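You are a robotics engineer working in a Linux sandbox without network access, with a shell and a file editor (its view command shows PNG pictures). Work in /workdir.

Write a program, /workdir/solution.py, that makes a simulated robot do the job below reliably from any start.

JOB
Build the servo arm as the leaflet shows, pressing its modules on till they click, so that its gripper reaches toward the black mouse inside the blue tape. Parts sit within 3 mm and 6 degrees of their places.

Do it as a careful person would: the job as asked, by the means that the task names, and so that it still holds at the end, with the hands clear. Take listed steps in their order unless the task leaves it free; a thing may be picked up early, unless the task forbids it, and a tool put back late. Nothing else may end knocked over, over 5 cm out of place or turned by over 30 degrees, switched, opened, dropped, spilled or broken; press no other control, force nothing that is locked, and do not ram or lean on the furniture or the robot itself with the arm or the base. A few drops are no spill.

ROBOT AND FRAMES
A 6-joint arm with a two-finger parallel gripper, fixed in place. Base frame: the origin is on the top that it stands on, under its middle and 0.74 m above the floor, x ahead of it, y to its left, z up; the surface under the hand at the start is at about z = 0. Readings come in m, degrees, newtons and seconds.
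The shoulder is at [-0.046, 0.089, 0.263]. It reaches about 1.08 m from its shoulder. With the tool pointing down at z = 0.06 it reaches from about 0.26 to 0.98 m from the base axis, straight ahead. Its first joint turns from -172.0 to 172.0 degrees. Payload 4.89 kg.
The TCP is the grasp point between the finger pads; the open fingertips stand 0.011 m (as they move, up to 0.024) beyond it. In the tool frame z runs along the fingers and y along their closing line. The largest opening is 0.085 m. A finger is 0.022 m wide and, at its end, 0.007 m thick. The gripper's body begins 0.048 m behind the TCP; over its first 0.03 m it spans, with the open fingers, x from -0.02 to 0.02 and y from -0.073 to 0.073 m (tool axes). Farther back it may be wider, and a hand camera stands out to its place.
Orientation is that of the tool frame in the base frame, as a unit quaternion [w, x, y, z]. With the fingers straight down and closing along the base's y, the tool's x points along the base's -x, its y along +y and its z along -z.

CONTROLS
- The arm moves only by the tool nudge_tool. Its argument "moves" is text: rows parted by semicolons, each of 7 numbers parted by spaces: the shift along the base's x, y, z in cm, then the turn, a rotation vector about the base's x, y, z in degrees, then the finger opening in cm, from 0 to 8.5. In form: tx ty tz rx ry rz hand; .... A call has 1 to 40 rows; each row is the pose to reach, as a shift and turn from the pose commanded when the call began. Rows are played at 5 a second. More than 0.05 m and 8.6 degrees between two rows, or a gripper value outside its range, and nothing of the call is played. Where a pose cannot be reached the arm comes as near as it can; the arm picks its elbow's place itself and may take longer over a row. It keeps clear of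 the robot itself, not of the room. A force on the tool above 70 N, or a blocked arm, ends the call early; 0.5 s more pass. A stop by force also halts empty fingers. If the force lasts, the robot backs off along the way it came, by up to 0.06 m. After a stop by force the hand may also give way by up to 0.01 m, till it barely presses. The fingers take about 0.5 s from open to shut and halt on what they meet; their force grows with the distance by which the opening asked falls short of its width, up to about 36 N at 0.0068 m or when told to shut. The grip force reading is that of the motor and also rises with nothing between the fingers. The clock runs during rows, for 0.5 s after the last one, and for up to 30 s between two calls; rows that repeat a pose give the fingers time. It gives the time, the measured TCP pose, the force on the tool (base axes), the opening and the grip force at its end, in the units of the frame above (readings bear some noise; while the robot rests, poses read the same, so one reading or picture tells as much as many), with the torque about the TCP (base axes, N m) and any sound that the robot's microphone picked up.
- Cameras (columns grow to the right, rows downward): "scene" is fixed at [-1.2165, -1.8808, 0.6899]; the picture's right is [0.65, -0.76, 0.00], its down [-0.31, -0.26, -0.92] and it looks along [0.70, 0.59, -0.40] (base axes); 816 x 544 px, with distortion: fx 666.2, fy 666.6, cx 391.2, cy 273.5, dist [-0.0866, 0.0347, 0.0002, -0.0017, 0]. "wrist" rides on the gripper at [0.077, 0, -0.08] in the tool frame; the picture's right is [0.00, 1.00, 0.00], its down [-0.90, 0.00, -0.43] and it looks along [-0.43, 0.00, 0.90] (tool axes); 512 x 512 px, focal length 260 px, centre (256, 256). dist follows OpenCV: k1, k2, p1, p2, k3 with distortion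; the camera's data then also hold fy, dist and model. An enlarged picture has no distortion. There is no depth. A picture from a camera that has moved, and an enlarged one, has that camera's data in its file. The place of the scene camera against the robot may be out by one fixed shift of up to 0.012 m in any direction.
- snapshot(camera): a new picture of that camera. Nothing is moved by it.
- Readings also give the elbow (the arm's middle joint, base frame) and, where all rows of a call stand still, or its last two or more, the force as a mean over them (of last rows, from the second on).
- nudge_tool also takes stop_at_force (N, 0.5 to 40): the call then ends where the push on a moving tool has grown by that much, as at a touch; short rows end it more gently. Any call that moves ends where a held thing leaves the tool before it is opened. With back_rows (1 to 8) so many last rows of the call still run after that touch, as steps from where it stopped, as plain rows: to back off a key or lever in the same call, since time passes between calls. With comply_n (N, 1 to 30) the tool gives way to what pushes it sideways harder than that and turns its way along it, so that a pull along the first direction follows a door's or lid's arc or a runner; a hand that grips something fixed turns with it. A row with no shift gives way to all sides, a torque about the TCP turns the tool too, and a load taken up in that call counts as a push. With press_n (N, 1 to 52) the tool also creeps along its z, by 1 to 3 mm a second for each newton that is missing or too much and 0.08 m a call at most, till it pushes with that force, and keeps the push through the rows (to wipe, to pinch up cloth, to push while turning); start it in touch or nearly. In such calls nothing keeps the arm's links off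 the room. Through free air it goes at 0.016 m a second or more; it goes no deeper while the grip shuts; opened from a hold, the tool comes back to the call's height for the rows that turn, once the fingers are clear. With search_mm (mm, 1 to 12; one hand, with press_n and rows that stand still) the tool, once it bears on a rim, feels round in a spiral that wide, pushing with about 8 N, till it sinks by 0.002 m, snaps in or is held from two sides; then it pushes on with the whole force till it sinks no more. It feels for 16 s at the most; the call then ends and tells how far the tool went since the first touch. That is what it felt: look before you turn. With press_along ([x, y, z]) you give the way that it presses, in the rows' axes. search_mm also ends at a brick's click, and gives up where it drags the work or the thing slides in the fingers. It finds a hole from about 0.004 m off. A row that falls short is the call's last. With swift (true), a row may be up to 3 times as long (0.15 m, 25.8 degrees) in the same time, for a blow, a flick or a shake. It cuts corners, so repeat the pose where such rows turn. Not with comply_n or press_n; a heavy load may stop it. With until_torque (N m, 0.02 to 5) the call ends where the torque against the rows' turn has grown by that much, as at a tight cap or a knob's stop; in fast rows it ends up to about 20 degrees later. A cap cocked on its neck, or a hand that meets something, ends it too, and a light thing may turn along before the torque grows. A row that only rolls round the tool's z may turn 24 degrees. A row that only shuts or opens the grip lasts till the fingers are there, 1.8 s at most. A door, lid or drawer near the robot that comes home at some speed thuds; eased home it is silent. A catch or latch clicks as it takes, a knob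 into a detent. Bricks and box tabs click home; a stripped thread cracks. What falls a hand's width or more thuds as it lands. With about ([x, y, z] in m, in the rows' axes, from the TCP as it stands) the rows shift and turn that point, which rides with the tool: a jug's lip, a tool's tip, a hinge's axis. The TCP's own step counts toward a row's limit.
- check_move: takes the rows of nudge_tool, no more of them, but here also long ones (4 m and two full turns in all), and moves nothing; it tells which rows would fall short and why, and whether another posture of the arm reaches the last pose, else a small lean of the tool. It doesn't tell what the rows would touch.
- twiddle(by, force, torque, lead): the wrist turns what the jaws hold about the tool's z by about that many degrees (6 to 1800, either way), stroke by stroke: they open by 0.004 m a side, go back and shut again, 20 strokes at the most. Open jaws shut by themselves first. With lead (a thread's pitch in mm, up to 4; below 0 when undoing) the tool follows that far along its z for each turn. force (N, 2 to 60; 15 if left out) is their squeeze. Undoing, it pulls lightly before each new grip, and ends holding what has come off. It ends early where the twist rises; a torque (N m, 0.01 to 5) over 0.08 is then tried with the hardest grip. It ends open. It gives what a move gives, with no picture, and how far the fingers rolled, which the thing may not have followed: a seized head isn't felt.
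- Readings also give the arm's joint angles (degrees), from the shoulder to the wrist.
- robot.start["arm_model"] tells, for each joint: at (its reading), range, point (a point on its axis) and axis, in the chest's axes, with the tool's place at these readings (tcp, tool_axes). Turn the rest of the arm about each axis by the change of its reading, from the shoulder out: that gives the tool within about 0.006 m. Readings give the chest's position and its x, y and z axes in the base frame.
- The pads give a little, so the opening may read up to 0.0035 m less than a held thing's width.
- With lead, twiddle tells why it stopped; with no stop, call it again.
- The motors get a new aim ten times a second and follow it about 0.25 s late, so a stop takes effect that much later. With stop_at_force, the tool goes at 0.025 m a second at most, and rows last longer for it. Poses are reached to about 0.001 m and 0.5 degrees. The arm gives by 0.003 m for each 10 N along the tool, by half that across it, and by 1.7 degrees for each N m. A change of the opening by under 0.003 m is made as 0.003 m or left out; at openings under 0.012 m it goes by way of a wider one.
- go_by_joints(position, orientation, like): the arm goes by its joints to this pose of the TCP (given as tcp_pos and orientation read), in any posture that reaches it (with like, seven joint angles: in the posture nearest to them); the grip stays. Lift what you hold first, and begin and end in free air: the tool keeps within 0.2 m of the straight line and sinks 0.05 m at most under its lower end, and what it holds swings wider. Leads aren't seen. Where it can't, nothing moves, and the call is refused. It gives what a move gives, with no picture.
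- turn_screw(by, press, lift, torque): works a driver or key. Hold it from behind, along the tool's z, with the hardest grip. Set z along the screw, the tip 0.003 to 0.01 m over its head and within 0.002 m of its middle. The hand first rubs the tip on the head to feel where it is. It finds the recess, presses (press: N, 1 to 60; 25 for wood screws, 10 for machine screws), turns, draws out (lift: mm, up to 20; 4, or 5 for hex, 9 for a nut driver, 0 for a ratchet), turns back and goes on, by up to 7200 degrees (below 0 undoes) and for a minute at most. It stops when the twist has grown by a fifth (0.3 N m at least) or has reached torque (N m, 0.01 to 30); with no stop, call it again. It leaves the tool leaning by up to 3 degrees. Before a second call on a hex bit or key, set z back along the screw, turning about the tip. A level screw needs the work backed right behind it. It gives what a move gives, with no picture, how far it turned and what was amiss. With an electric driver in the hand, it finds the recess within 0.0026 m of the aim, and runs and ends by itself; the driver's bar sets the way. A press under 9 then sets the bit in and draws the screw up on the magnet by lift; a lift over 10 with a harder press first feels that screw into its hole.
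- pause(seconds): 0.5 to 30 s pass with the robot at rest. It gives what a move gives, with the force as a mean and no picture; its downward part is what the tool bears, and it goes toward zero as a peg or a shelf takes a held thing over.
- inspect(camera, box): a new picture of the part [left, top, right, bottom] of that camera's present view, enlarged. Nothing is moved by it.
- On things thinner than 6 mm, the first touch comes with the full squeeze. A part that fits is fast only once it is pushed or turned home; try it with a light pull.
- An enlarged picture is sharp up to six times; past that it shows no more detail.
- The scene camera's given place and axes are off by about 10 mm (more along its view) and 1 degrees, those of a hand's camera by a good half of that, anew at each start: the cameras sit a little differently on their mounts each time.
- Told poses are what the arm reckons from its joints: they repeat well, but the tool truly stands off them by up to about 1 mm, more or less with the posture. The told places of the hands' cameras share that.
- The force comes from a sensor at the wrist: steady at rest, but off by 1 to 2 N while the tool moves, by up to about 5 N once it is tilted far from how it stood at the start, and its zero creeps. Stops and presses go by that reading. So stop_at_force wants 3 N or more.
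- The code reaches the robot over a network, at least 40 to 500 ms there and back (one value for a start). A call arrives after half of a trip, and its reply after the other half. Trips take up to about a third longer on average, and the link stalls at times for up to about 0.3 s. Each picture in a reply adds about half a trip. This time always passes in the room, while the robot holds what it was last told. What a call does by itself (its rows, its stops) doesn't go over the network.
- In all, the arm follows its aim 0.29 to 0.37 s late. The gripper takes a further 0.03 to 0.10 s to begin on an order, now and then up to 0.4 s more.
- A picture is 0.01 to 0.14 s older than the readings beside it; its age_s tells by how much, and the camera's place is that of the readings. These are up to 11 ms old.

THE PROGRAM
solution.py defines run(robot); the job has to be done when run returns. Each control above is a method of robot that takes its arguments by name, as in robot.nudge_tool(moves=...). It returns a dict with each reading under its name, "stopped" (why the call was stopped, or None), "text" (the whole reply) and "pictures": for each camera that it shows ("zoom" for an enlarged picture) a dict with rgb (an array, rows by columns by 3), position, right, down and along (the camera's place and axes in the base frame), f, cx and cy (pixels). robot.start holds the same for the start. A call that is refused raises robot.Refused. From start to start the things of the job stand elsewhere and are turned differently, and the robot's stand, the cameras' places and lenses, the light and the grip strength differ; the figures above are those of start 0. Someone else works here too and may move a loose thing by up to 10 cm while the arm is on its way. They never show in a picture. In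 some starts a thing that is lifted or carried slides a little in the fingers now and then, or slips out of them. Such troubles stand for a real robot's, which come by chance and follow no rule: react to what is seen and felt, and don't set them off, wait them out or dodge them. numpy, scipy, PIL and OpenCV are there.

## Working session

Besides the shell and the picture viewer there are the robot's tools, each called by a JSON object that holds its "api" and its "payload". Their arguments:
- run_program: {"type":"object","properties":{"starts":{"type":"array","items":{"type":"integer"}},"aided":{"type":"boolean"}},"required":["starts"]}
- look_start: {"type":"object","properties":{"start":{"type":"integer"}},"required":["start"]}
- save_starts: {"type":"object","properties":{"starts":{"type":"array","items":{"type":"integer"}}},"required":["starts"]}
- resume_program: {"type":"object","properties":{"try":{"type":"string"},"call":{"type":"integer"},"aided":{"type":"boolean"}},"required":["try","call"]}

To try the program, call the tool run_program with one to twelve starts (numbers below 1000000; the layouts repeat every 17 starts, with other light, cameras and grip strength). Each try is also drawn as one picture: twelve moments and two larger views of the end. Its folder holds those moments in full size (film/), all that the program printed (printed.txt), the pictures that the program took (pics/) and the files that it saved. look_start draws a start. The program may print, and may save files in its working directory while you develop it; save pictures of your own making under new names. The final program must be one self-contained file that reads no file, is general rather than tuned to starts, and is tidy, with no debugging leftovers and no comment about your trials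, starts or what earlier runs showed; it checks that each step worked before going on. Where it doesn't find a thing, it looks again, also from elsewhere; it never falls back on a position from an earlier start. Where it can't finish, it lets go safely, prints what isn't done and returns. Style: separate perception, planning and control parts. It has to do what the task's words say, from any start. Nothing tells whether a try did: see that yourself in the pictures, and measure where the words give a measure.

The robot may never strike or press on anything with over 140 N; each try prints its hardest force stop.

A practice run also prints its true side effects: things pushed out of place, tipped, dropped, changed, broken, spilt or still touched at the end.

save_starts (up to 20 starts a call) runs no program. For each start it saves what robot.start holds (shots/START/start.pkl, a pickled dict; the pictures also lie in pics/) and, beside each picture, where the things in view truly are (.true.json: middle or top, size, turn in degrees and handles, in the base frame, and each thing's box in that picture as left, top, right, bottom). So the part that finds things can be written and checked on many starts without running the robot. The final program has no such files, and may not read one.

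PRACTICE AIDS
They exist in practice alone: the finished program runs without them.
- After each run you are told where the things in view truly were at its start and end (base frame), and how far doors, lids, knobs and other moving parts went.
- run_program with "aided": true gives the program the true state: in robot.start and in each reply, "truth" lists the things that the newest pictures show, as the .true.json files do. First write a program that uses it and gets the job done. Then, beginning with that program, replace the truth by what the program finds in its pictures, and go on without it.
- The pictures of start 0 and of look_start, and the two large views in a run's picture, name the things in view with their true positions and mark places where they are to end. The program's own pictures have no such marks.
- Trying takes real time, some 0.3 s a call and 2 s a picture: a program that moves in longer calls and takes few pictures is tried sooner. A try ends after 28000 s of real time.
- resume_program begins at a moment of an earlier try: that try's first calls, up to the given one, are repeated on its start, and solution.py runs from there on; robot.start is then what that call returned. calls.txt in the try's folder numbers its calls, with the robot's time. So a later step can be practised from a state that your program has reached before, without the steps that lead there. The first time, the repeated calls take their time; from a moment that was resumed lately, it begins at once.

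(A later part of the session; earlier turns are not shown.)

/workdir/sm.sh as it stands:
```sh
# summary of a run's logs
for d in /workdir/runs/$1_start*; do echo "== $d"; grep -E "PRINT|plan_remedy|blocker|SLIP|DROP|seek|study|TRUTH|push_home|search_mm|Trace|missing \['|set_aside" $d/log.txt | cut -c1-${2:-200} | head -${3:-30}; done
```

{"api": "run_program", "payload": {"starts": [2,3,4,6,7,8], "aided": true}}

```text
start 2: the program ran to its end; ended at 750 s after 470 calls; force stops 0; side effects: none; picture: runs/022_start2/film.png
truly, at the start (base frame, m): arm battery middle [0.288, -0.382, 0.013], turned -113.0 degrees; black mouse middle [0.663, -0.21, 0.016], turned -55.0 degrees; servo controller middle [0.374, -0.022, 0.012], turned 142.0 degrees; red stop button middle [0.554, -0.119, 0.013], turned -94.0 degrees; base servo middle [0.942, -0.436, 0.024], turned -115.0 degrees; turntable middle [0.7, -0.742, 0.012], turned 93.0 degrees; shoulder servo middle [0.8, -0.545, 0.024], turned 101.0 degrees; upper arm link middle [0.742, -0.59, 0.039], turned 149.0 degrees; blue elbow servo middle [0.696, -0.526, 0.024], turned 74.0 degrees; forearm tube middle [0.919, -0.573, 0.013], turned 32.0 degrees; counterweight middle [0.527, -0.546, 0.008], turned 154.0 degrees; wrist servo middle [0.459, -0.149, 0.033], turned -79.0 degrees; small gripper middle [0.348, -0.431, 0.06], turned 91.0 degrees; white camera middle [0.494, 0.003, 0.013], turned 40.0 degrees; arm base board middle [0.583, -0.343, 0.019], turned -45.0 degrees; wooden gripper stand middle [0.332, -0.17, 0.047], turned -45.0 degrees
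truly, at the end (base frame, m): arm battery middle [0.546, -0.374, 0.029], turned -45.0 degrees; black mouse middle [0.548, -0.258, 0.03], turned -45.0 degrees; servo controller middle [0.605, -0.432, 0.029], turned -45.0 degrees; red stop button middle [0.49, -0.317, 0.03], turned -137.0 degrees; base servo middle [0.654, -0.364, 0.04], turned -45.0 degrees; turntable middle [0.661, -0.371, 0.066], turned 136.0 degrees; shoulder servo middle [0.667, -0.377, 0.091], turned -45.0 degrees; upper arm link middle [0.661, -0.371, 0.144], turned 135.0 degrees; blue elbow servo middle [0.666, -0.376, 0.197], turned -45.0 degrees; forearm tube middle [0.633, -0.343, 0.223], turned -45.0 degrees; counterweight middle [0.682, -0.392, 0.234], turned -45.0 degrees; wrist servo middle [0.565, -0.276, 0.215], turned -45.0 degrees; small gripper middle [0.548, -0.258, 0.162], turned 135.0 degrees; white camera middle [0.566, -0.275, 0.251], turned -45.0 degrees; arm base board middle [0.584, -0.343, 0.019], turned -45.0 degrees
The servo arm is built.
drops 0 slips 0 other retries 0

start 3: the program ran to its end; ended at 892 s after 491 calls; force stops 0; side effects: none; picture: runs/022_start3/film.png
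truly, at the start (base frame, m): arm battery middle [0.445, 0.2, 0.013], turned 4.0 degrees; black mouse middle [0.459, 0.431, 0.016], turned 178.0 degrees; servo controller middle [0.302, 0.113, 0.012], turned -155.0 degrees; red stop button middle [0.47, 0.054, 0.013], turned -8.0 degrees; base servo middle [0.921, 0.335, 0.024], turned 83.0 degrees; turntable middle [0.977, 0.183, 0.012], turned 120.0 degrees; shoulder servo middle [0.889, 0.096, 0.024], turned -17.0 degrees; upper arm link middle [0.816, 0.437, 0.039], turned 147.0 degrees; blue elbow servo middle [0.972, 0.465, 0.024], turned -63.0 degrees; forearm tube middle [0.661, 0.419, 0.013], turned -20.0 degrees; counterweight middle [0.853, 0.271, 0.008], turned -64.0 degrees; wrist servo middle [0.415, 0.282, 0.033], turned -165.0 degrees; small gripper middle [0.346, 0.401, 0.06], turned -113.0 degrees; white camera middle [0.53, 0.131, 0.013], turned -166.0 degrees; wooden gripper stand middle [0.355, 0.215, 0.047], turned 0.0 degrees; orange relay middle [0.195, 0.25, 0.011], turned 0.0 degrees
truly, at the end (base frame, m): arm battery middle [0.65, 0.222, 0.029], turned 0.0 degrees; black mouse middle [0.57, 0.305, 0.03], turned 0.0 degrees; servo controller middle [0.733, 0.222, 0.029], turned 0.0 degrees; red stop button middle [0.57, 0.222, 0.03], turned -1.0 degrees; base servo middle [0.72, 0.305, 0.04], turned 0.0 degrees; turntable middle [0.73, 0.305, 0.066], turned 180.0 degrees; shoulder servo middle [0.738, 0.305, 0.091], turned 0.0 degrees; upper arm link middle [0.73, 0.305, 0.144], turned -180.0 degrees; blue elbow servo middle [0.737, 0.305, 0.197], turned 0.0 degrees; forearm tube middle [0.691, 0.305, 0.223], turned 0.0 degrees; counterweight middle [0.76, 0.305, 0.234], turned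 0.0 degrees; wrist servo middle [0.595, 0.304, 0.215], turned 0.0 degrees; small gripper middle [0.57, 0.305, 0.162], turned -180.0 degrees; white camera middle [0.595, 0.305, 0.251], turned 0.0 degrees; arm base board middle [0.655, 0.27, 0.019], turned 0.0 degrees
The servo arm is built.
drops 0 slips 0 other retries 1

start 4: the program ran to its end; ended at 970 s after 530 calls; force stops 0; side effects: none; picture: runs/022_start4/film.png
truly, at the start (base frame, m): arm battery middle [0.437, -0.127, 0.013], turned -79.0 degrees; black mouse middle [0.526, -0.043, 0.016], turned 47.0 degrees; servo controller middle [0.271, -0.177, 0.012], turned 167.0 degrees; red stop button middle [0.488, -0.362, 0.013], turned 14.0 degrees; base servo middle [0.802, -0.302, 0.024], turned -95.0 degrees; turntable middle [0.73, -0.477, 0.012], turned 19.0 degrees; shoulder servo middle [0.671, -0.536, 0.024], turned 86.0 degrees; upper arm link middle [0.827, -0.528, 0.039], turned -98.0 degrees; blue elbow servo middle [0.941, -0.268, 0.024], turned -115.0 degrees; forearm tube middle [0.976, -0.519, 0.013], turned -152.0 degrees; counterweight middle [0.523, -0.44, 0.008], turned 157.0 degrees; wrist servo middle [0.649, -0.13, 0.033], turned -58.0 degrees; small gripper middle [0.531, 0.12, 0.06], turned 169.0 degrees; white camera middle [0.695, -0.195, 0.013], turned 101.0 degrees; wooden gripper stand middle [0.332, -0.099, 0.047], turned -45.0 degrees
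truly, at the end (base frame, m): arm battery middle [0.546, -0.303, 0.029], turned -45.0 degrees; black mouse middle [0.548, -0.188, 0.03], turned -45.0 degrees; servo controller middle [0.605, -0.362, 0.029], turned -45.0 degrees; red stop button middle [0.489, -0.247, 0.03], turned -46.0 degrees; base servo middle [0.654, -0.294, 0.04], turned -45.0 degrees; turntable middle [0.661, -0.301, 0.066], turned -45.0 degrees; shoulder servo middle [0.667, -0.306, 0.091], turned -45.0 degrees; upper arm link middle [0.661, -0.3, 0.144], turned -45.0 degrees; blue elbow servo middle [0.666, -0.306, 0.197], turned -45.0 degrees; forearm tube middle [0.633, -0.273, 0.223], turned -45.0 degrees; counterweight middle [0.682, -0.321, 0.234], turned -45.0 degrees; wrist servo middle [0.565, -0.205, 0.215], turned -45.0 degrees; small gripper middle [0.548, -0.187, 0.162], turned 135.0 degrees; white camera middle [0.565, -0.204, 0.251], turned -45.0 degrees; arm base board middle [0.583, -0.273, 0.019], turned -45.0 degrees
The servo arm is built.
drops 0 slips 0 other retries 2

start 6: the program ran to its end; ended at 845 s after 477 calls; force stops 0; side effects: none; picture: runs/022_start6/film.png
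truly, at the start (base frame, m): arm battery middle [0.381, -0.338, 0.013], turned -105.0 degrees; black mouse middle [0.543, -0.425, 0.016], turned -167.0 degrees; servo controller middle [0.312, -0.11, 0.012], turned 140.0 degrees; red stop button middle [0.647, -0.057, 0.013], turned -117.0 degrees; base servo middle [0.866, -0.428, 0.024], turned -135.0 degrees; turntable middle [0.867, -0.536, 0.012], turned -59.0 degrees; shoulder servo middle [0.862, -0.641, 0.024], turned -26.0 degrees; upper arm link middle [0.647, -0.579, 0.039], turned -76.0 degrees; blue elbow servo middle [0.978, -0.333, 0.024], turned -172.0 degrees; forearm tube middle [0.734, -0.147, 0.013], turned -53.0 degrees; counterweight middle [0.664, -0.468, 0.008], turned -176.0 degrees; wrist servo middle [0.541, 0.038, 0.033], turned -76.0 degrees; small gripper middle [0.556, -0.095, 0.06], turned -41.0 degrees; white camera middle [0.473, -0.161, 0.013], turned -171.0 degrees; board leaflet middle [0.413, 0.406, 0.133], turned -45.0 degrees; green terminal block middle [0.39, 0.112, 0.011], turned -45.0 degrees
truly, at the end (base frame, m): arm battery middle [0.617, -0.302, 0.029], turned -45.0 degrees; black mouse middle [0.619, -0.187, 0.03], turned -45.0 degrees; servo controller middle [0.675, -0.361, 0.029], turned -45.0 degrees; red stop button middle [0.56, -0.246, 0.03], turned -134.0 degrees; base servo middle [0.725, -0.294, 0.04], turned -45.0 degrees; turntable middle [0.732, -0.301, 0.066], turned -45.0 degrees; shoulder servo middle [0.737, -0.306, 0.091], turned -45.0 degrees; upper arm link middle [0.732, -0.3, 0.144], turned -45.0 degrees; blue elbow servo middle [0.737, -0.306, 0.197], turned -45.0 degrees; forearm tube middle [0.704, -0.273, 0.223], turned -45.0 degrees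; counterweight middle [0.753, -0.321, 0.234], turned -45.0 degrees; wrist servo middle [0.635, -0.206, 0.215], turned -45.0 degrees; small gripper middle [0.618, -0.187, 0.162], turned -45.0 degrees; white camera middle [0.636, -0.205, 0.251], turned -45.0 degrees; arm base board middle [0.654, -0.272, 0.019], turned -45.0 degrees; arm leaflet middle [0.872, -0.054, 0.133], turned -45.0 degrees
The servo arm is built.
drops 0 slips 0 other retries 0

start 7: the program ran to its end; ended at 842 s after 488 calls; force stops 0; side effects: none; picture: runs/022_start7/film.png
truly, at the start (base frame, m): arm battery middle [0.489, -0.156, 0.013], turned 115.0 degrees; black mouse middle [0.626, -0.173, 0.016], turned -21.0 degrees; servo controller middle [0.434, -0.094, 0.012], turned -150.0 degrees; red stop button middle [0.537, -0.057, 0.013], turned 13.0 degrees; base servo middle [0.795, -0.557, 0.024], turned 155.0 degrees; turntable middle [0.581, -0.584, 0.012], turned 2.0 degrees; upper arm link middle [0.875, -0.421, 0.039], turned -140.0 degrees; blue elbow servo middle [0.911, -0.601, 0.024], turned 67.0 degrees; forearm tube middle [0.777, -0.34, 0.013], turned -31.0 degrees; counterweight middle [0.729, -0.746, 0.008], turned -131.0 degrees; wrist servo middle [0.388, -0.014, 0.033], turned -112.0 degrees; small gripper middle [0.294, -0.301, 0.06], turned -112.0 degrees; white camera middle [0.525, -0.499, 0.013], turned -16.0 degrees; green terminal block middle [0.32, 0.041, 0.011], turned -45.0 degrees; wooden gripper stand middle [0.332, -0.17, 0.047], turned -45.0 degrees; round buzzer middle [0.283, 0.007, 0.009], turned -45.0 degrees
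truly, at the end (base frame, m): arm battery middle [0.546, -0.374, 0.029], turned -45.0 degrees; black mouse middle [0.548, -0.258, 0.03], turned -45.0 degrees; servo controller middle [0.605, -0.432, 0.029], turned -45.0 degrees; red stop button middle [0.489, -0.317, 0.03], turned -45.0 degrees; base servo middle [0.654, -0.364, 0.04], turned -45.0 degrees; turntable middle [0.661, -0.371, 0.066], turned -45.0 degrees; shoulder servo middle [0.666, -0.377, 0.091], turned -45.0 degrees; upper arm link middle [0.661, -0.371, 0.144], turned 135.0 degrees; blue elbow servo middle [0.666, -0.376, 0.197], turned -45.0 degrees; forearm tube middle [0.633, -0.343, 0.223], turned -45.0 degrees; counterweight middle [0.682, -0.392, 0.234], turned -45.0 degrees; wrist servo middle [0.565, -0.276, 0.215], turned -45.0 degrees; small gripper middle [0.548, -0.258, 0.162], turned -45.0 degrees; white camera middle [0.565, -0.275, 0.251], turned -45.0 degrees; arm base board middle [0.583, -0.343, 0.019], turned -45.0 degrees
The servo arm is built.
drops 0 slips 0 other retries 0

start 8: the program ran to its end; ended at 841 s after 467 calls; force stops 0; side effects: none; picture: runs/022_start8/film.png
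truly, at the start (base frame, m): arm battery middle [0.225, 0.259, 0.013], turned -160.0 degrees; black mouse middle [0.305, 0.387, 0.016], turned 79.0 degrees; servo controller middle [0.427, 0.057, 0.012], turned 163.0 degrees; red stop button middle [0.49, 0.399, 0.013], turned -53.0 degrees; base servo middle [0.856, 0.021, 0.024], turned 149.0 degrees; turntable middle [0.849, 0.341, 0.012], turned -121.0 degrees; shoulder servo middle [0.795, 0.182, 0.024], turned 127.0 degrees; upper arm link middle [0.597, 0.081, 0.039], turned 61.0 degrees; blue elbow servo middle [1.016, 0.311, 0.024], turned 7.0 degrees; forearm tube middle [0.671, 0.431, 0.013], turned 0.0 degrees; counterweight middle [0.823, 0.091, 0.008], turned -120.0 degrees; wrist servo middle [0.295, 0.11, 0.033], turned 67.0 degrees; small gripper middle [0.418, 0.178, 0.06], turned 87.0 degrees; white camera middle [0.613, 0.141, 0.013], turned -105.0 degrees; wooden gripper stand middle [0.305, 0.215, 0.047], turned 0.0 degrees; green terminal block middle [0.147, 0.355, 0.011], turned 0.0 degrees
truly, at the end (base frame, m): arm battery middle [0.601, 0.222, 0.029], turned 0.0 degrees; black mouse middle [0.52, 0.305, 0.03], turned 0.0 degrees; servo controller middle [0.683, 0.222, 0.029], turned 0.0 degrees; red stop button middle [0.52, 0.222, 0.03], turned 2.0 degrees; base servo middle [0.67, 0.305, 0.04], turned 0.0 degrees; turntable middle [0.68, 0.305, 0.066], turned 179.0 degrees; shoulder servo middle [0.688, 0.305, 0.091], turned 0.0 degrees; upper arm link middle [0.68, 0.305, 0.144], turned 0.0 degrees; blue elbow servo middle [0.687, 0.305, 0.197], turned 0.0 degrees; forearm tube middle [0.641, 0.305, 0.223], turned 0.0 degrees; counterweight middle [0.709, 0.305, 0.234],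 turned 0.0 degrees; wrist servo middle [0.545, 0.304, 0.215], turned 0.0 degrees; small gripper middle [0.52, 0.305, 0.162], turned -180.0 degrees; white camera middle [0.544, 0.305, 0.251], turned 0.0 degrees; arm base board middle [0.605, 0.27, 0.019], turned 0.0 degrees; arm leaflet middle [0.592, 0.578, 0.133], turned -3.0 degrees
The servo arm is built.
drops 0 slips 0 other retries 0
```

```bash
cd /workdir; sh sm.sh 022 170
```

```text
== /workdir/runs/022_start2
[156 249s]    plan_remedy base servo w 53 lean 15/15 tip 0 room 9.0 from [ 941. -437.   24.] tilt 0 up [0. 0. 1.] to [ 823. -387.   24.] tilt 0 up [0. 0. 1.] (0.6s)
[182 286s]    TRUTH moved controller [0.605, -0.433, 0.073] -> [0.605, -0.432, 0.029] -45.0 0
[190 303s]    plan_remedy turntable w 56 lean 15/15 tip 0 room 9.0 from [ 700. -744.   11.] tilt 0 up [0. 0. 1.] to [ 625. -641.   12.] tilt 0 up [0. 0. 1.] (1.3s)
[231 365s]    plan_remedy shoulder servo w 42 lean 15/15 tip 0 room 7.4 from [ 799. -545.   25.] tilt 0 up [-0. -0.  1.] to [ 795. -471.   25.] tilt 0 up [0. 0. 1.] (1.3s
[272 428s]    plan_remedy forearm w 12 lean 23/23 tip 0 room 9.0 from [ 919. -574.   13.] tilt 0 up [-0. -0.  1.] to [ 823. -415.   13.] tilt 0 up [0. 0. 1.] (1.4s)
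[346 548s]    TRUTH moved stop button [0.489, -0.317, 0.075] -> [0.49, -0.317, 0.03] -137.0 0
[470 750s] PRINT The servo arm is built.
== /workdir/runs/022_start3
[134 242s]    plan_remedy controller w 46 lean 7/8 tip 0 room 9.0 from [302. 113.  12.] tilt 0 up [-0. -0.  1.] to [434.  91.  12.] tilt 0 up [0. 0. 1.] (0.7s)
[141 260s] PRINT Trying again: the fingers did not close on the controller.
[147 274s]    TRUTH moved controller [0.302, 0.113, 0.012] -> [0.377, 0.106, 0.012] -148.0 0
[150 278s]    seek controller 0.81 [377. 106.  12.] tilt 0 up [-0. -0.  1.]; 0.52 [162.  53.  24.] tilt 90 up [ 0. -1. -0.]; 0.45 [142.  83.  10.] tilt 173 up [ 0.13 -0. 
[174 326s]    plan_remedy base servo w 20 lean 0/0 tip 0 room 9.0 from [921. 335.  25.] tilt 0 up [-0.  0.  1.] to [875. 189.  24.] tilt 0 up [0. 0. 1.] (0.6s)
[200 370s]    TRUTH moved controller [0.733, 0.222, 0.073] -> [0.733, 0.222, 0.029] 0.0 0
[214 395s]    plan_remedy turntable w 56 lean 7/8 tip 0 room 9.0 from [977. 183.  12.] tilt 0 up [0. 0. 1.] to [754.  90.  12.] tilt 0 up [0. 0. 1.] (1.5s)
[279 513s]    plan_remedy elbow servo w 41 lean 30/30 tip 0 room 9.0 from [972. 465.  25.] tilt 0 up [-0.  0.  1.] to [895. 169.  25.] tilt 0 up [0. 0. 1.] (0.7s)
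[294 538s]    plan_remedy counterweight w 28 lean 0/0 tip 0 room 9.0 from [853. 272.   9.] tilt 0 up [0. 0. 1.] to [875. 269.   9.] tilt 0 up [0. 0. 1.] (0.5s)
[491 892s] PRINT The servo arm is built.
== /workdir/runs/022_start4
[117 215s] PRINT Trying again: the fingers did not close on the stop button.
[122 222s]    TRUTH moved stop button [0.488, -0.362, 0.013] -> [0.447, -0.333, 0.013] 6.0 0
[128 228s]    seek stop button 0.88 [ 447. -332.   13.] tilt 0 up [0. 0. 1.] TRUE [ 447. -333.   13.] tilt 0 (2.2s)
[156 282s]    plan_remedy controller w 46 lean 7/8 tip 0 room 9.0 from [ 271. -176.   11.] tilt 0 up [-0. -0.  1.] to [ 343. -286.   11.] tilt 0 up [0. 0. 1.] (0.7s)
[263 482s]    plan_remedy elbow servo w 42 lean 0/0 tip 0 room 6.0 from [ 942. -268.   23.] tilt 0 up [-0. -0.  1.] to [ 838. -330.   24.] tilt 0 up [0. 0. 1.] (0.8s)
[263 482s]    plan_remedy elbow servo w 42 lean 0/0 tip 0 room 6.0 from [ 942. -268.   23.] tilt 0 up [-0. -0.  1.] to [ 838. -330.   24.] tilt 0 up [0. 0. 1.] (0.3s)
[278 507s]    plan_remedy forearm None (1.6s)
[278 507s]    plan_remedy camera w 24 lean 0/0 tip 0 room 9.0 from [ 696. -195.   13.] tilt 0 up [ 0. -0.  1.] to [542. -32.  12.] tilt 0 up [0. 0. 1.] (0.7s)
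[293 540s]    plan_remedy upper arm link w 32 lean 8/8 tip 0 room 9.0 from [ 827. -528.   38.] tilt 0 up [-0. -0.  1.] to [ 739. -513.   39.] tilt 0 up [0. 0. 1.] (0.8s)
[308 567s]    plan_remedy forearm w 12 lean 30/30 tip 0 room 9.0 from [ 977. -520.   12.] tilt 0 up [-0.  0.  1.] to [ 796. -429.   12.] tilt 0 up [0. 0. 1.] (0.1s)
[433 792s] PRINT Trying again: the arm fell short of its aim.
[436 796s] set_aside
[450 819s]    seek wrist servo 0.88 [435. -65.  32.] tilt 0 up [ 0. -0.  1.] TRUE [433. -66.  33.] tilt 0 (3.0s)
[485 885s]       {'press_n': 10, 'search_mm': 3} h 1.6 [-1.74  2.26] F [ 1.3 -0.2  4.3] Tz 0.02 w 22.7 ['the tool went since the first touch: [-0.0015, 0.0016, -0.0073]',
[530 970s] PRINT The servo arm is built.
== /workdir/runs/022_start6
[137 247s]    plan_remedy controller w 46 lean 8/8 tip 0 room 9.0 from [ 312. -111.   12.] tilt 0 up [ 0. -0.  1.] to [ 386. -229.   12.] tilt 0 up [0. 0. 1.] (0.5s)
[201 366s]    plan_remedy turntable w 56 lean 15/15 tip 0 room 9.0 from [ 868. -536.   11.] tilt 0 up [0. 0. 1.] to [ 781. -485.   12.] tilt 0 up [0. 0. 1.] (1.4s)
[240 434s]    plan_remedy shoulder servo w 42 lean 30/30 tip 0 room 9.0 from [ 862. -641.   24.] tilt 0 up [0. 0. 1.] to [ 767. -499.   24.] tilt 0 up [0. 0. 1.] (0.7s)
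[280 500s]    plan_remedy elbow servo w 42 lean 15/15 tip 0 room 9.0 from [ 979. -333.   24.] tilt 0 up [0. 0. 1.] to [ 895. -343.   24.] tilt 0 up [0. 0. 1.] (0.7s)
[477 845s] PRINT The servo arm is built.
== /workdir/runs/022_start7
[159 268s]    plan_remedy base servo w 20 lean 0/0 tip 0 room 9.0 from [ 795. -557.   25.] tilt 0 up [ 0. -0.  1.] to [ 738. -500.   25.] tilt 0 up [0. 0. 1.] (0.7s)
[219 373s]    plan_remedy shoulder servo w 41 lean 23/23 tip 0 room 9.0 from [ 959. -429.   25.] tilt 0 up [ 0. -0.  1.] to [ 781. -457.   25.] tilt 0 up [0. 0. 1.] (0.8s
[260 449s]    plan_remedy elbow servo w 41 lean 30/30 tip 0 room 9.0 from [ 910. -601.   25.] tilt 0 up [ 0. -0.  1.] to [ 738. -528.   25.] tilt 0 up [0. 0. 1.] (0.7s)
[275 472s]    plan_remedy forearm w 12 lean 0/0 tip 0 room 9.0 from [ 778. -340.   13.] tilt 0 up [-0. -0.  1.] to [ 782. -316.   13.] tilt 0 up [0. 0. 1.] (1.6s)
[290 499s]    plan_remedy counterweight w 28 lean 23/23 tip 0 room 9.0 from [ 729. -746.    9.] tilt 0 up [0. 0. 1.] to [ 639. -627.    9.] tilt 0 up [0. 0. 1.] (0.4s)
[488 842s] PRINT The servo arm is built.
== /workdir/runs/022_start8
[231 422s]    plan_remedy elbow servo w 42 lean 23/23 tip 0 room 9.0 from [1016.  311.   24.] tilt 0 up [0. 0. 1.] to [865. 269.  24.] tilt 0 up [0. 0. 1.] (0.6s)
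[246 445s]    plan_remedy forearm w 12 lean 0/0 tip 0 room 9.0 from [670. 431.  13.] tilt 0 up [-0. -0.  1.] to [825. 369.  13.] tilt 0 up [0. 0. 1.] (1.7s)
[270 480s]    seek forearm 0.82 [825. 369.  13.] tilt 0 up [-0.  0.  1.]; 0.45 [920. 315.  13.] tilt 0 up [-0. -0.  1.] TRUE [826. 369.  13.] tilt 0 (20.1s)
[270 480s]    plan_remedy wrist servo w 34 lean 15/15 tip 0 room 8.3 from [293. 111.  33.] tilt 0 up [0. 0. 1.] to [444.  70.  33.] tilt 0 up [0. 0. 1.] (1.1s)
[467 841s] PRINT The servo arm is built.
```

{"api": "run_program", "payload": {"starts": [9,11,12,13,14,15,16], "aided": true}}

```text
start 9: the program ran to its end; ended at 877 s after 537 calls; force stops 0; side effects: none; picture: runs/023_start9/film.png
truly, at the start (base frame, m): arm battery middle [0.49, -0.046, 0.013], turned -57.0 degrees; black mouse middle [0.601, -0.16, 0.016], turned -48.0 degrees; servo controller middle [0.407, -0.131, 0.012], turned -117.0 degrees; red stop button middle [0.481, 0.034, 0.013], turned -75.0 degrees; base servo middle [0.619, -0.605, 0.024], turned -173.0 degrees; turntable middle [0.703, -0.572, 0.012], turned 95.0 degrees; shoulder servo middle [0.761, -0.666, 0.024], turned -67.0 degrees; upper arm link middle [0.854, -0.571, 0.039], turned 158.0 degrees; blue elbow servo middle [0.845, -0.418, 0.024], turned 53.0 degrees; forearm tube middle [0.776, -0.293, 0.013], turned -50.0 degrees; counterweight middle [0.685, -0.212, 0.008], turned -25.0 degrees; wrist servo middle [0.381, 0.011, 0.033], turned 143.0 degrees; small gripper middle [0.215, -0.215, 0.06], turned 156.0 degrees; white camera middle [0.488, -0.135, 0.013], turned 141.0 degrees; wooden gripper stand middle [0.332, -0.17, 0.047], turned -45.0 degrees; arm base board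 middle [0.583, -0.343, 0.019], turned -45.0 degrees
truly, at the end (base frame, m): arm battery middle [0.546, -0.374, 0.029], turned -45.0 degrees; black mouse middle [0.548, -0.259, 0.03], turned -45.0 degrees; servo controller middle [0.605, -0.432, 0.029], turned -45.0 degrees; red stop button middle [0.49, -0.317, 0.03], turned -133.0 degrees; base servo middle [0.654, -0.365, 0.04], turned -45.0 degrees; turntable middle [0.661, -0.372, 0.066], turned 135.0 degrees; shoulder servo middle [0.667, -0.377, 0.091], turned -45.0 degrees; upper arm link middle [0.661, -0.372, 0.144], turned 135.0 degrees; blue elbow servo middle [0.666, -0.377, 0.197], turned -45.0 degrees; forearm tube middle [0.633, -0.344, 0.223], turned -45.0 degrees; counterweight middle [0.682, -0.392, 0.234], turned -45.0 degrees; wrist servo middle [0.565, -0.277, 0.215], turned -45.0 degrees; small gripper middle [0.548, -0.259, 0.162], turned 135.0 degrees; white camera middle [0.565, -0.276, 0.251], turned -45.0 degrees; arm base board middle [0.584, -0.343, 0.019], turned -45.0 degrees
The servo arm is built.
drops 0 slips 0 other retries 0

start 11: the program ran to its end; ended at 1099 s after 671 calls; force stops 0; side effects: none; picture: runs/023_start11/film.png
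truly, at the start (base frame, m): arm battery middle [0.472, -0.138, 0.013], turned 134.0 degrees; black mouse middle [0.692, -0.19, 0.016], turned 128.0 degrees; servo controller middle [0.4, -0.367, 0.012], turned -164.0 degrees; red stop button middle [0.498, -0.021, 0.013], turned -105.0 degrees; base servo middle [0.584, -0.628, 0.024], turned 116.0 degrees; turntable middle [0.92, -0.562, 0.012], turned 50.0 degrees; shoulder servo middle [0.863, -0.668, 0.024], turned -36.0 degrees; upper arm link middle [0.529, -0.426, 0.039], turned 23.0 degrees; blue elbow servo middle [1.027, -0.373, 0.024], turned 12.0 degrees; forearm tube middle [0.798, -0.308, 0.013], turned -47.0 degrees; counterweight middle [0.72, -0.567, 0.008], turned -59.0 degrees; wrist servo middle [0.546, -0.078, 0.033], turned 85.0 degrees; small gripper middle [0.339, -0.086, 0.06], turned -60.0 degrees; white camera middle [0.505, -0.201, 0.013], turned 151.0 degrees; wooden gripper stand middle [0.403, -0.17, 0.047], turned -45.0 degrees; purple motor driver middle [0.276, -0.071, 0.011], turned -45.0 degrees
truly, at the end (base frame, m): arm battery middle [0.616, -0.373, 0.029], turned -45.0 degrees; black mouse middle [0.618, -0.258, 0.03], turned -46.0 degrees; servo controller middle [0.675, -0.432, 0.029], turned -45.0 degrees; red stop button middle [0.56, -0.317, 0.03], turned -137.0 degrees; base servo middle [0.724, -0.364, 0.04], turned -45.0 degrees; turntable middle [0.732, -0.371, 0.066], turned 135.0 degrees; shoulder servo middle [0.737, -0.377, 0.091], turned -45.0 degrees; upper arm link middle [0.732, -0.371, 0.144], turned -45.0 degrees; blue elbow servo middle [1.027, -0.373, 0.024], turned 12.0 degrees; forearm tube middle [0.798, -0.308, 0.013], turned -47.0 degrees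; counterweight middle [0.72, -0.567, 0.008], turned -59.0 degrees; wrist servo middle [0.546, -0.078, 0.033], turned 85.0 degrees; small gripper middle [0.442, -0.074, 0.06], turned -90.0 degrees; white camera middle [0.413, -0.301, 0.013], turned 150.0 degrees; arm base board middle [0.654, -0.343, 0.019], turned -45.0 degrees
Not built in: elbow servo, forearm, counterweight, wrist servo, gripper, camera
drops 0 slips 0 other retries 12

start 12: the program ran to its end; ended at 1537 s after 826 calls; force stops 0; side effects: none; picture: runs/023_start12/film.png
truly, at the start (base frame, m): arm battery middle [0.446, 0.255, 0.013], turned 81.0 degrees; black mouse middle [0.517, 0.419, 0.016], turned -1.0 degrees; servo controller middle [0.31, 0.312, 0.012], turned 42.0 degrees; red stop button middle [0.411, 0.553, 0.013], turned -1.0 degrees; base servo middle [0.604, 0.11, 0.024], turned -33.0 degrees; turntable middle [0.95, 0.163, 0.012], turned 40.0 degrees; shoulder servo middle [0.939, 0.273, 0.024], turned -79.0 degrees; upper arm link middle [0.844, 0.251, 0.039], turned 41.0 degrees; blue elbow servo middle [0.94, 0.389, 0.024], turned -40.0 degrees; forearm tube middle [0.775, 0.417, 0.013], turned -7.0 degrees; counterweight middle [0.88, 0.324, 0.008], turned 70.0 degrees; wrist servo middle [0.38, 0.14, 0.033], turned 33.0 degrees; small gripper middle [0.318, 0.421, 0.06], turned 114.0 degrees; white camera middle [0.383, 0.421, 0.013], turned -161.0 degrees; wooden gripper stand middle [0.355, 0.215, 0.047], turned 0.0 degrees; arm base board middle [0.655, 0.27, 0.019], turned 0.0 degrees
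truly, at the end (base frame, m): arm battery middle [0.65, 0.224, 0.029], turned 0.0 degrees; black mouse middle [0.569, 0.305, 0.03], turned 1.0 degrees; servo controller middle [0.733, 0.223, 0.029], turned 0.0 degrees; red stop button middle [0.57, 0.223, 0.03], turned 1.0 degrees; base servo middle [0.719, 0.306, 0.04], turned 0.0 degrees; turntable middle [0.729, 0.306, 0.066], turned -3.0 degrees; shoulder servo middle [0.737, 0.306, 0.091], turned -4.0 degrees; upper arm link middle [0.729, 0.306, 0.144], turned -4.0 degrees; blue elbow servo middle [0.736, 0.306, 0.197], turned -2.0 degrees; forearm tube middle [0.69, 0.307, 0.223], turned -1.0 degrees; counterweight middle [0.759, 0.306, 0.234], turned 0.0 degrees; wrist servo middle [0.594, 0.307, 0.215], turned -1.0 degrees; small gripper middle [0.569, 0.308, 0.162], turned 0.0 degrees; white camera middle [0.594, 0.308, 0.251], turned 0.0 degrees; arm base board middle [0.654, 0.271, 0.019], turned 0.0 degrees; arm leaflet middle [0.673, 0.574, 0.133], turned 4.0 degrees
The servo arm is built.
drops 0 slips 4 other retries 2

start 13: the program ran to its end; ended at 746 s after 424 calls; force stops 0; side effects: none; picture: runs/023_start13/film.png
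truly, at the start (base frame, m): arm battery middle [0.199, 0.3, 0.013], turned -48.0 degrees; black mouse middle [0.523, 0.409, 0.016], turned 18.0 degrees; servo controller middle [0.173, 0.165, 0.012], turned 70.0 degrees; red stop button middle [0.193, 0.468, 0.013], turned -104.0 degrees; base servo middle [0.771, 0.411, 0.024], turned 123.0 degrees; turntable middle [0.779, 0.172, 0.012], turned -49.0 degrees; shoulder servo middle [0.864, 0.082, 0.024], turned 27.0 degrees; upper arm link middle [0.924, 0.25, 0.039], turned 18.0 degrees; blue elbow servo middle [0.786, 0.329, 0.024], turned 8.0 degrees; forearm tube middle [0.869, 0.466, 0.013], turned -91.0 degrees; counterweight middle [0.87, 0.299, 0.008], turned -4.0 degrees; wrist servo middle [0.341, 0.329, 0.033], turned 157.0 degrees; small gripper middle [0.471, 0.14, 0.06], turned -79.0 degrees; white camera middle [0.266, 0.352, 0.013], turned -137.0 degrees; green terminal block middle [0.097, 0.355, 0.011], turned 0.0 degrees; green terminal block middle [0.043, 0.38, 0.011], turned 0.0 degrees
truly, at the end (base frame, m): arm battery middle [0.551, 0.222, 0.029], turned 0.0 degrees; black mouse middle [0.47, 0.305, 0.03], turned 0.0 degrees; servo controller middle [0.633, 0.222, 0.029], turned 0.0 degrees; red stop button middle [0.47, 0.222, 0.03], turned -178.0 degrees; base servo middle [0.62, 0.305, 0.04], turned 0.0 degrees; turntable middle [0.63, 0.305, 0.066], turned 0.0 degrees; shoulder servo middle [0.638, 0.305, 0.091], turned 0.0 degrees; upper arm link middle [0.63, 0.305, 0.144], turned 0.0 degrees; blue elbow servo middle [0.637, 0.305, 0.197], turned 0.0 degrees; forearm tube middle [0.591, 0.305, 0.223], turned 0.0 degrees; counterweight middle [0.66, 0.305, 0.234], turned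 0.0 degrees; wrist servo middle [0.495, 0.304, 0.215], turned 0.0 degrees; small gripper middle [0.47, 0.305, 0.162], turned 0.0 degrees; white camera middle [0.495, 0.305, 0.251], turned 0.0 degrees; arm base board middle [0.555, 0.27, 0.019], turned 0.0 degrees; arm leaflet middle [0.565, 0.584, 0.133], turned -1.0 degrees
The servo arm is built.
drops 0 slips 0 other retries 0

start 14: the program ran to its end; ended at 827 s after 513 calls; force stops 0; side effects: none; picture: runs/023_start14/film.png
truly, at the start (base frame, m): arm battery middle [0.386, 0.363, 0.013], turned 78.0 degrees; black mouse middle [0.371, 0.131, 0.016], turned 11.0 degrees; servo controller middle [0.298, 0.33, 0.012], turned 59.0 degrees; red stop button middle [0.443, 0.417, 0.013], turned -17.0 degrees; base servo middle [0.913, 0.376, 0.024], turned 66.0 degrees; turntable middle [0.77, 0.003, 0.012], turned 125.0 degrees; shoulder servo middle [0.939, 0.299, 0.024], turned -138.0 degrees; upper arm link middle [0.713, 0.135, 0.039], turned -50.0 degrees; blue elbow servo middle [1.012, 0.141, 0.024], turned 149.0 degrees; forearm tube middle [0.641, 0.43, 0.013], turned -5.0 degrees; counterweight middle [0.851, 0.446, 0.008], turned -79.0 degrees; wrist servo middle [0.479, 0.113, 0.033], turned -20.0 degrees; small gripper middle [0.308, 0.455, 0.06], turned 30.0 degrees; white camera middle [0.366, 0.263, 0.013], turned 180.0 degrees; wooden gripper stand middle [0.305, 0.215, 0.047], turned 0.0 degrees; green terminal block middle [0.147, 0.355, 0.011], turned 0.0 degrees
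truly, at the end (base frame, m): arm battery middle [0.6, 0.222, 0.029], turned 0.0 degrees; black mouse middle [0.52, 0.305, 0.03], turned 0.0 degrees; servo controller middle [0.683, 0.222, 0.029], turned 0.0 degrees; red stop button middle [0.52, 0.222, 0.03], turned 2.0 degrees; base servo middle [0.67, 0.305, 0.04], turned 0.0 degrees; turntable middle [0.68, 0.305, 0.066], turned -180.0 degrees; shoulder servo middle [0.688, 0.305, 0.091], turned 0.0 degrees; upper arm link middle [0.68, 0.305, 0.144], turned 0.0 degrees; blue elbow servo middle [0.687, 0.305, 0.197], turned 0.0 degrees; forearm tube middle [0.641, 0.305, 0.223], turned 0.0 degrees; counterweight middle [0.71, 0.305, 0.234], turned 0.0 degrees; wrist servo middle [0.545, 0.304, 0.215], turned 0.0 degrees; small gripper middle [0.52, 0.305, 0.162], turned 0.0 degrees; white camera middle [0.545, 0.305, 0.251], turned 0.0 degrees; arm base board middle [0.605, 0.27, 0.019], turned 0.0 degrees
The servo arm is built.
drops 0 slips 1 other retries 0

start 15: the program ran to its end; ended at 767 s after 441 calls; force stops 0; side effects: none; picture: runs/023_start15/film.png
truly, at the start (base frame, m): arm battery middle [0.225, 0.432, 0.013], turned -52.0 degrees; black mouse middle [0.469, 0.091, 0.016], turned -177.0 degrees; servo controller middle [0.332, 0.15, 0.012], turned 82.0 degrees; red stop button middle [0.382, 0.428, 0.013], turned -42.0 degrees; base servo middle [0.581, 0.133, 0.024], turned 56.0 degrees; turntable middle [0.977, 0.248, 0.012], turned 168.0 degrees; shoulder servo middle [0.754, 0.035, 0.024], turned -77.0 degrees; upper arm link middle [0.765, 0.519, 0.039], turned -67.0 degrees; blue elbow servo middle [0.873, 0.361, 0.024], turned -19.0 degrees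; forearm tube middle [0.661, 0.392, 0.013], turned -3.0 degrees; counterweight middle [0.83, 0.209, 0.008], turned 120.0 degrees; wrist servo middle [0.338, 0.319, 0.033], turned -13.0 degrees; small gripper middle [0.168, 0.356, 0.06], turned 52.0 degrees; white camera middle [0.257, 0.373, 0.013], turned 8.0 degrees; arm base board middle [0.555, 0.27, 0.019], turned 0.0 degrees; arm leaflet middle [0.508, 0.569, 0.133], turned -2.0 degrees
truly, at the end (base frame, m): arm battery middle [0.55, 0.222, 0.029], turned 0.0 degrees; black mouse middle [0.47, 0.305, 0.03], turned -1.0 degrees; servo controller middle [0.633, 0.222, 0.029], turned 0.0 degrees; red stop button middle [0.47, 0.222, 0.03], turned -91.0 degrees; base servo middle [0.62, 0.305, 0.04], turned 0.0 degrees; turntable middle [0.63, 0.305, 0.066], turned 180.0 degrees; shoulder servo middle [0.638, 0.305, 0.091], turned 0.0 degrees; upper arm link middle [0.63, 0.305, 0.144], turned 0.0 degrees; blue elbow servo middle [0.637, 0.305, 0.197], turned 0.0 degrees; forearm tube middle [0.591, 0.305, 0.223], turned 0.0 degrees; counterweight middle [0.66, 0.305, 0.234], turned 0.0 degrees; wrist servo middle [0.495, 0.304, 0.215], turned 0.0 degrees; small gripper middle [0.47, 0.305, 0.162], turned 0.0 degrees; white camera middle [0.495, 0.305, 0.251], turned 0.0 degrees; arm base board middle [0.555, 0.27, 0.019], turned 0.0 degrees; arm leaflet middle [0.508, 0.569, 0.133], turned -2.0 degrees
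The servo arm is built.
drops 0 slips 0 other retries 0

start 16: the program ran to its end; ended at 781 s after 498 calls; force stops 0; side effects: none; picture: runs/023_start16/film.png
truly, at the start (base frame, m): arm battery middle [0.45, 0.035, 0.013], turned -97.0 degrees; black mouse middle [0.355, 0.271, 0.016], turned -55.0 degrees; servo controller middle [0.23, 0.252, 0.012], turned -69.0 degrees; red stop button middle [0.58, 0.028, 0.013], turned 40.0 degrees; base servo middle [0.654, 0.052, 0.024], turned 127.0 degrees; turntable middle [0.759, 0.051, 0.012], turned 174.0 degrees; shoulder servo middle [0.845, 0.271, 0.024], turned -71.0 degrees; upper arm link middle [0.872, 0.368, 0.039], turned -121.0 degrees; blue elbow servo middle [0.927, 0.217, 0.024], turned 156.0 degrees; forearm tube middle [0.588, 0.383, 0.013], turned -14.0 degrees; wrist servo middle [0.424, 0.384, 0.033], turned 20.0 degrees; small gripper middle [0.253, 0.366, 0.06], turned -171.0 degrees; white camera middle [0.429, 0.188, 0.013], turned 98.0 degrees; green terminal block middle [0.147, 0.305, 0.011], turned 0.0 degrees; green terminal block middle [0.093, 0.33, 0.011], turned 0.0 degrees; round buzzer middle [0.145, 0.255, 0.009], turned 0.0 degrees
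truly, at the end (base frame, m): arm battery middle [0.6, 0.172, 0.029], turned 0.0 degrees; black mouse middle [0.52, 0.255, 0.03], turned 0.0 degrees; servo controller middle [0.683, 0.172, 0.029], turned 0.0 degrees; red stop button middle [0.52, 0.172, 0.03], turned 0.0 degrees; base servo middle [0.67, 0.255, 0.04], turned 0.0 degrees; turntable middle [0.68, 0.255, 0.066], turned -180.0 degrees; shoulder servo middle [0.687, 0.255, 0.091], turned 0.0 degrees; upper arm link middle [0.68, 0.255, 0.144], turned -180.0 degrees; blue elbow servo middle [0.687, 0.255, 0.197], turned 0.0 degrees; forearm tube middle [0.64, 0.255, 0.223], turned 0.0 degrees; counterweight middle [0.709, 0.255, 0.234], turned 0.0 degrees; wrist servo middle [0.544, 0.254, 0.215], turned 0.0 degrees; small gripper middle [0.52, 0.255, 0.162], turned 180.0 degrees; white camera middle [0.544, 0.255, 0.251], turned 0.0 degrees; arm base board middle [0.605, 0.22, 0.019], turned 0.0 degrees
The servo arm is built.
drops 0 slips 3 other retries 0
```

```bash
cd /workdir; sed -i 's/|TRUTH|/|/' sm.sh; sed -i 's/| cut -c1/| grep -v -E "plan_remedy.* tip 0 .*tilt 0 up.*tilt 0 up" | cut -c1/' sm.sh; sh sm.sh 023 190 34
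```

```text
== /workdir/runs/023_start11
[82 100s]    recognise 121 spots, missing ['counterweight'] (81.9s)
[262 434s]       {'press_n': 10, 'search_mm': 3} h 0.4 [-0.16  0.06] F [-0.5 -0.7  1.3] Tz 0.0 w 55.8 ['the tool went since the first touch: [-0.0001, 0.0001, -0.0058]', 'stopped in row 5: i
[315 517s]    plan_remedy elbow servo None (0.6s)
[371 620s]    plan_remedy elbow servo None (0.1s)
[371 620s]    blocker elbow servo None (0.0s)
[371 620s] PRINT Trying again: the hand finds no room at the elbow servo.
[382 633s]    seek elbow servo 0.73 [1026. -372.   24.] tilt 0 up [-0.  0.  1.] TRUE [1027. -373.   24.] tilt 0 (3.9s)
[394 646s]    study elbow servo 0.87 [1028. -372.   22.] tilt 1 up [-0.01  0.    1.  ] 4 views TRUE [1027. -373.   24.] tilt 0 (9.5s)
[394 646s]    plan_remedy elbow servo None (0.3s)
[394 646s]    blocker elbow servo None (0.0s)
[394 646s] PRINT Trying again: the hand finds no room at the elbow servo.
[405 667s]    seek elbow servo 0.73 [1026. -372.   24.] tilt 0 up [-0.  0.  1.] TRUE [1027. -373.   24.] tilt 0 (2.6s)
[417 682s]    study elbow servo 0.84 [1027. -372.   24.] tilt 0 up [-0. -0.  1.] 4 views TRUE [1027. -373.   24.] tilt 0 (7.2s)
[417 682s]    plan_remedy elbow servo None (0.1s)
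[417 682s]    blocker elbow servo None (0.0s)
[417 682s] PRINT Trying again: the hand finds no room at the elbow servo.
[428 702s]    seek elbow servo 0.72 [1026. -372.   24.] tilt 0 up [-0. -0.  1.] TRUE [1027. -373.   24.] tilt 0 (2.9s)
[437 714s]    seek elbow servo 0.65 [1026. -372.   25.] tilt 0 up [ 0. -0.  1.] TRUE [1027. -373.   24.] tilt 0 (10.5s)
[449 734s]    study elbow servo 0.87 [1028. -372.   22.] tilt 1 up [-0.01  0.01  1.  ] 4 views TRUE [1027. -373.   24.] tilt 0 (6.6s)
[449 734s]    plan_remedy elbow servo None (0.3s)
[449 734s]    blocker elbow servo None (0.0s)
[449 734s] PRINT Trying again: the hand finds no room at the elbow servo.
[460 752s]    seek elbow servo 0.73 [1026. -372.   25.] tilt 0 up [-0.  0.  1.] TRUE [1027. -373.   24.] tilt 0 (2.8s)
[472 769s]    study elbow servo 0.81 [1026. -372.   24.] tilt 0 up [-0.  0.  1.] 4 views TRUE [1027. -373.   24.] tilt 0 (7.1s)
[472 769s]    plan_remedy elbow servo None (0.1s)
[472 769s]    blocker elbow servo None (0.0s)
[472 769s] PRINT Trying again: the hand finds no room at the elbow servo.
[483 788s]    seek elbow servo 0.73 [1026. -372.   25.] tilt 0 up [-0.  0.  1.] TRUE [1027. -373.   24.] tilt 0 (3.0s)
[492 801s]    seek elbow servo 0.65 [1026. -373.   25.] tilt 0 up [ 0. -0.  1.] TRUE [1027. -373.   24.] tilt 0 (9.5s)
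[504 820s]    study elbow servo 0.87 [1028. -372.   22.] tilt 1 up [-0.01  0.01  1.  ] 4 views TRUE [1027. -373.   24.] tilt 0 (6.9s)
[504 820s]    plan_remedy elbow servo None (0.1s)
[504 820s]    blocker elbow servo None (0.0s)
[504 820s] PRINT Trying again: the hand finds no room at the elbow servo.
[515 839s]    seek elbow servo 0.73 [1026. -372.   25.] tilt 0 up [-0.  0.  1.] TRUE [1027. -373.   24.] tilt 0 (3.6s)
== /workdir/runs/023_start12
[90 148s] SLIP battery [445.9 255.   62. ]
[90 148s] PRINT Trying again: the part slipped out of the fingers.
[101 160s]    seek battery 1.13 [444. 255.  13.] tilt 0 up [0. 0. 1.] TRUE [444. 255.  13.] tilt 0 (1.5s)
[113 173s]    study battery 1.17 [444. 255.  12.] tilt 0 up [ 0. -0.  1.] 4 views TRUE [444. 255.  13.] tilt 0 (1.6s)
[247 391s]       {'press_n': 10, 'search_mm': 3} h 0.4 [-0.25  0.12] F [0.5 0.2 2.7] Tz 0.05 w 55.7 ['the tool went since the first touch: [-0.0003, 0.0, -0.0059]', 'stopped in row 5: it san
[288 468s]       {'press_n': 10, 'search_mm': 3} h -0.0 [0.36 0.36] F [0.5 0.1 1.8] Tz -0.03 w 42.0 ['the tool went since the first touch: [0.0005, 0.0001, -0.0085]', 'heard: snap', 'stopped
[302 484s]    seek elbow servo 0.82 [999. 317.  24.] tilt 0 up [ 0. -0.  1.] TRUE [1000.  317.   24.] tilt 0 (2.7s)
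[325 526s] SLIP forearm [783.  416.5  54.7]
[325 526s] PRINT Trying again: the part slipped out of the fingers.
[336 539s]    seek forearm 0.85 [777. 422.  13.] tilt 0 up [-0.  0.  1.]; 0.47 [884. 412.  12.] tilt 0 up [-0. -0.  1.] TRUE [777. 422.  13.] tilt 0 (13.3s)
[387 630s]    seek forearm 0.84 [855. 409.  12.] tilt 0 up [-0.  0.  1.]; 0.47 [949. 355.  12.] tilt 0 up [ 0. -0.  1.] TRUE [855. 409.  13.] tilt 0 (13.6s)
[402 684s]       {'press_n': 10, 'search_mm': 3} h 0.6 [-5.33 -1.23] F [-1.8 -0.6  8.2] Tz -0.17 w 31.9 ['the tool went since the first touch: [-0.0052, -0.0012, -0.0078]']
[425 719s] SLIP elbow servo [886.2 162.4 257.9]
[425 719s] PRINT Trying again: the part slipped out of the fingers.
[436 735s]    seek elbow servo 0.26 [1040.  227.   21.] tilt 90 up [0. 1. 0.] TRUE [1060.  244.   24.] tilt 0 (4.2s)
[448 750s]    study elbow servo 0.86 [1060.  244.   24.] tilt 0 up [-0. -0.  1.] 4 views TRUE [1060.  244.   24.] tilt 0 (1.4s)
[490 833s]       {'press_n': 10, 'search_mm': 3} h 8.5 [-1.13 -2.16] F [1.9 7.1 8.6] Tz -0.02 w 42.0 ['the tool went since the first touch: [-0.0014, -0.0021, 0.0002]']
[502 865s]       {'press_n': 10, 'search_mm': 3} h 8.1 [1.39 1.04] F [-5.2 -2.5 10.4] Tz -0.04 w 42.0 ['the tool went since the first touch: [0.0011, 0.0009, 0.0]']
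[511 894s]       {'press_n': 10, 'search_mm': 3} h 8.3 [ 0.42 -1.3 ] F [-0.1  5.   9. ] Tz -0.28 w 42.0 ['the tool went since the first touch: [0.0, -0.0014, 0.0]']
[513 897s] PRINT Trying again: the elbow servo does not go on.
[515 900s] set_aside
[529 922s]    seek elbow servo 0.76 [875. 149.  24.] tilt 0 up [-0.  0.  1.] TRUE [876. 149.  24.] tilt 0 (4.0s)
[541 937s]    study elbow servo 0.80 [876. 149.  24.] tilt 0 up [-0.  0.  1.] 4 views TRUE [876. 149.  24.] tilt 0 (8.0s)
[556 987s]       {'press_n': 10, 'search_mm': 3} h 8.0 [2.02 1.17] F [-4.2 -3.8  8.5] Tz -0.04 w 42.0 ['the tool went since the first touch: [0.0013, 0.0011, 0.0]']
[568 1020s]       {'press_n': 10, 'search_mm': 3} h 7.9 [-0.06  1.57] F [ 2.7 -5.9  7.6] Tz -0.03 w 42.0 ['the tool went since the first touch: [-0.0005, 0.0017, -0.0002]']
[578 1049s]       {'press_n': 10, 'search_mm': 3} h 7.9 [1.54 0.56] F [-5.  -2.8 10. ] Tz -0.12 w 42.0 ['the tool went since the first touch: [0.0013, 0.0009, 0.0]']
[580 1052s] PRINT Trying again: the elbow servo does not go on.
[582 1056s] set_aside
[596 1078s]    seek elbow servo 0.77 [874. 149.  24.] tilt 0 up [-0.  0.  1.] TRUE [875. 149.  24.] tilt 0 (5.8s)
[608 1095s]    study elbow servo 0.80 [875. 149.  24.] tilt 0 up [-0.  0.  1.] 4 views TRUE [875. 149.  24.] tilt 0 (8.4s)
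[623 1146s]       {'press_n': 10, 'search_mm': 3} h 8.0 [0.02 1.61] F [ 1.3 -6.9  7. ] Tz -0.03 w 42.0 ['the tool went since the first touch: [-0.0005, 0.0014, -0.0002]']
[634 1177s]       {'press_n': 10, 'search_mm': 3} h 8.1 [-0.84  2.73] F [ 1.8 -5.   8.5] Tz 0.0 w 42.0 ['the tool went since the first touch: [-0.0015, 0.0023, 0.0]']
[644 1206s]       {'press_n': 10, 'search_mm': 3} h 3.8 [-3.15 -0.06] F [2.5 0.9 1.9] Tz -0.02 w 42.0 ['the tool went since the first touch: [-0.0036, 0.0001, -0.0042]']
[667 1241s] SLIP forearm [882.9 386.6 166.8]
== /workdir/runs/023_start13
[90 159s]    seek battery 1.15 [186. 378.  13.] tilt 0 up [0. 0. 1.] TRUE [186. 378.  13.] tilt 0 (1.1s)
[102 173s]    study battery 1.15 [185. 378.  13.] tilt 0 up [ 0. -0.  1.] 4 views TRUE [186. 378.  13.] tilt 0 (1.6s)
[424 745s] PRINT The servo arm is built.
== /workdir/runs/023_start14
[229 368s]    seek shoulder servo 0.85 [896. 246.  24.] tilt 0 up [-0.  0.  1.] TRUE [896. 246.  24.] tilt 0 (2.7s)
[279 449s] SLIP elbow servo [907.4 107.   58.8]
[279 449s] PRINT Trying again: the part slipped out of the fingers.
[290 461s]    seek elbow servo 0.78 [969. 116.  24.] tilt 0 up [-0. -0.  1.] TRUE [969. 116.  24.] tilt 0 (2.5s)
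[302 474s]    study elbow servo 0.83 [969. 116.  24.] tilt 0 up [ 0. -0.  1.] 4 views TRUE [969. 116.  24.] tilt 0 (7.3s)
[513 827s] PRINT The servo arm is built.
== /workdir/runs/023_start15
[441 767s] PRINT The servo arm is built.
== /workdir/runs/023_start16
[106 169s]    seek mouse 0.86 [292. 270.  16.] tilt 0 up [0. 0. 1.] TRUE [292. 269.  16.] tilt 0 (2.4s)
[114 186s] SLIP mouse [289.3 273.5  63.9]
[114 186s] PRINT Trying again: the part slipped out of the fingers.
[125 200s]    seek mouse 0.92 [293. 269.  16.] tilt 0 up [ 0. -0.  1.] TRUE [293. 269.  16.] tilt 0 (1.6s)
[139 222s] SLIP mouse [289.7 273.2  63.3]
[139 222s] PRINT Trying again: the part slipped out of the fingers.
[150 236s]    seek mouse 0.93 [293. 268.  16.] tilt 0 up [ 0. -0.  1.] TRUE [293. 268.  16.] tilt 0 (1.9s)
[164 258s] SLIP mouse [290.  271.9  63.9]
[164 258s] PRINT Trying again: the part slipped out of the fingers.
[175 272s]    seek mouse 0.92 [294. 268.  16.] tilt 0 up [ 0. -0.  1.] TRUE [294. 267.  16.] tilt 0 (1.9s)
[498 781s] PRINT The servo arm is built.
== /workdir/runs/023_start9
[94 149s]    seek battery 1.16 [557.  12.  12.] tilt 0 up [0. 0. 1.] TRUE [557.  12.  13.] tilt 0 (2.0s)
[106 163s]    study battery 1.11 [557.  12.  12.] tilt 0 up [-0.  0.  1.] 4 views TRUE [557.  12.  13.] tilt 0 (1.7s)
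[537 877s] PRINT The servo arm is built.
```

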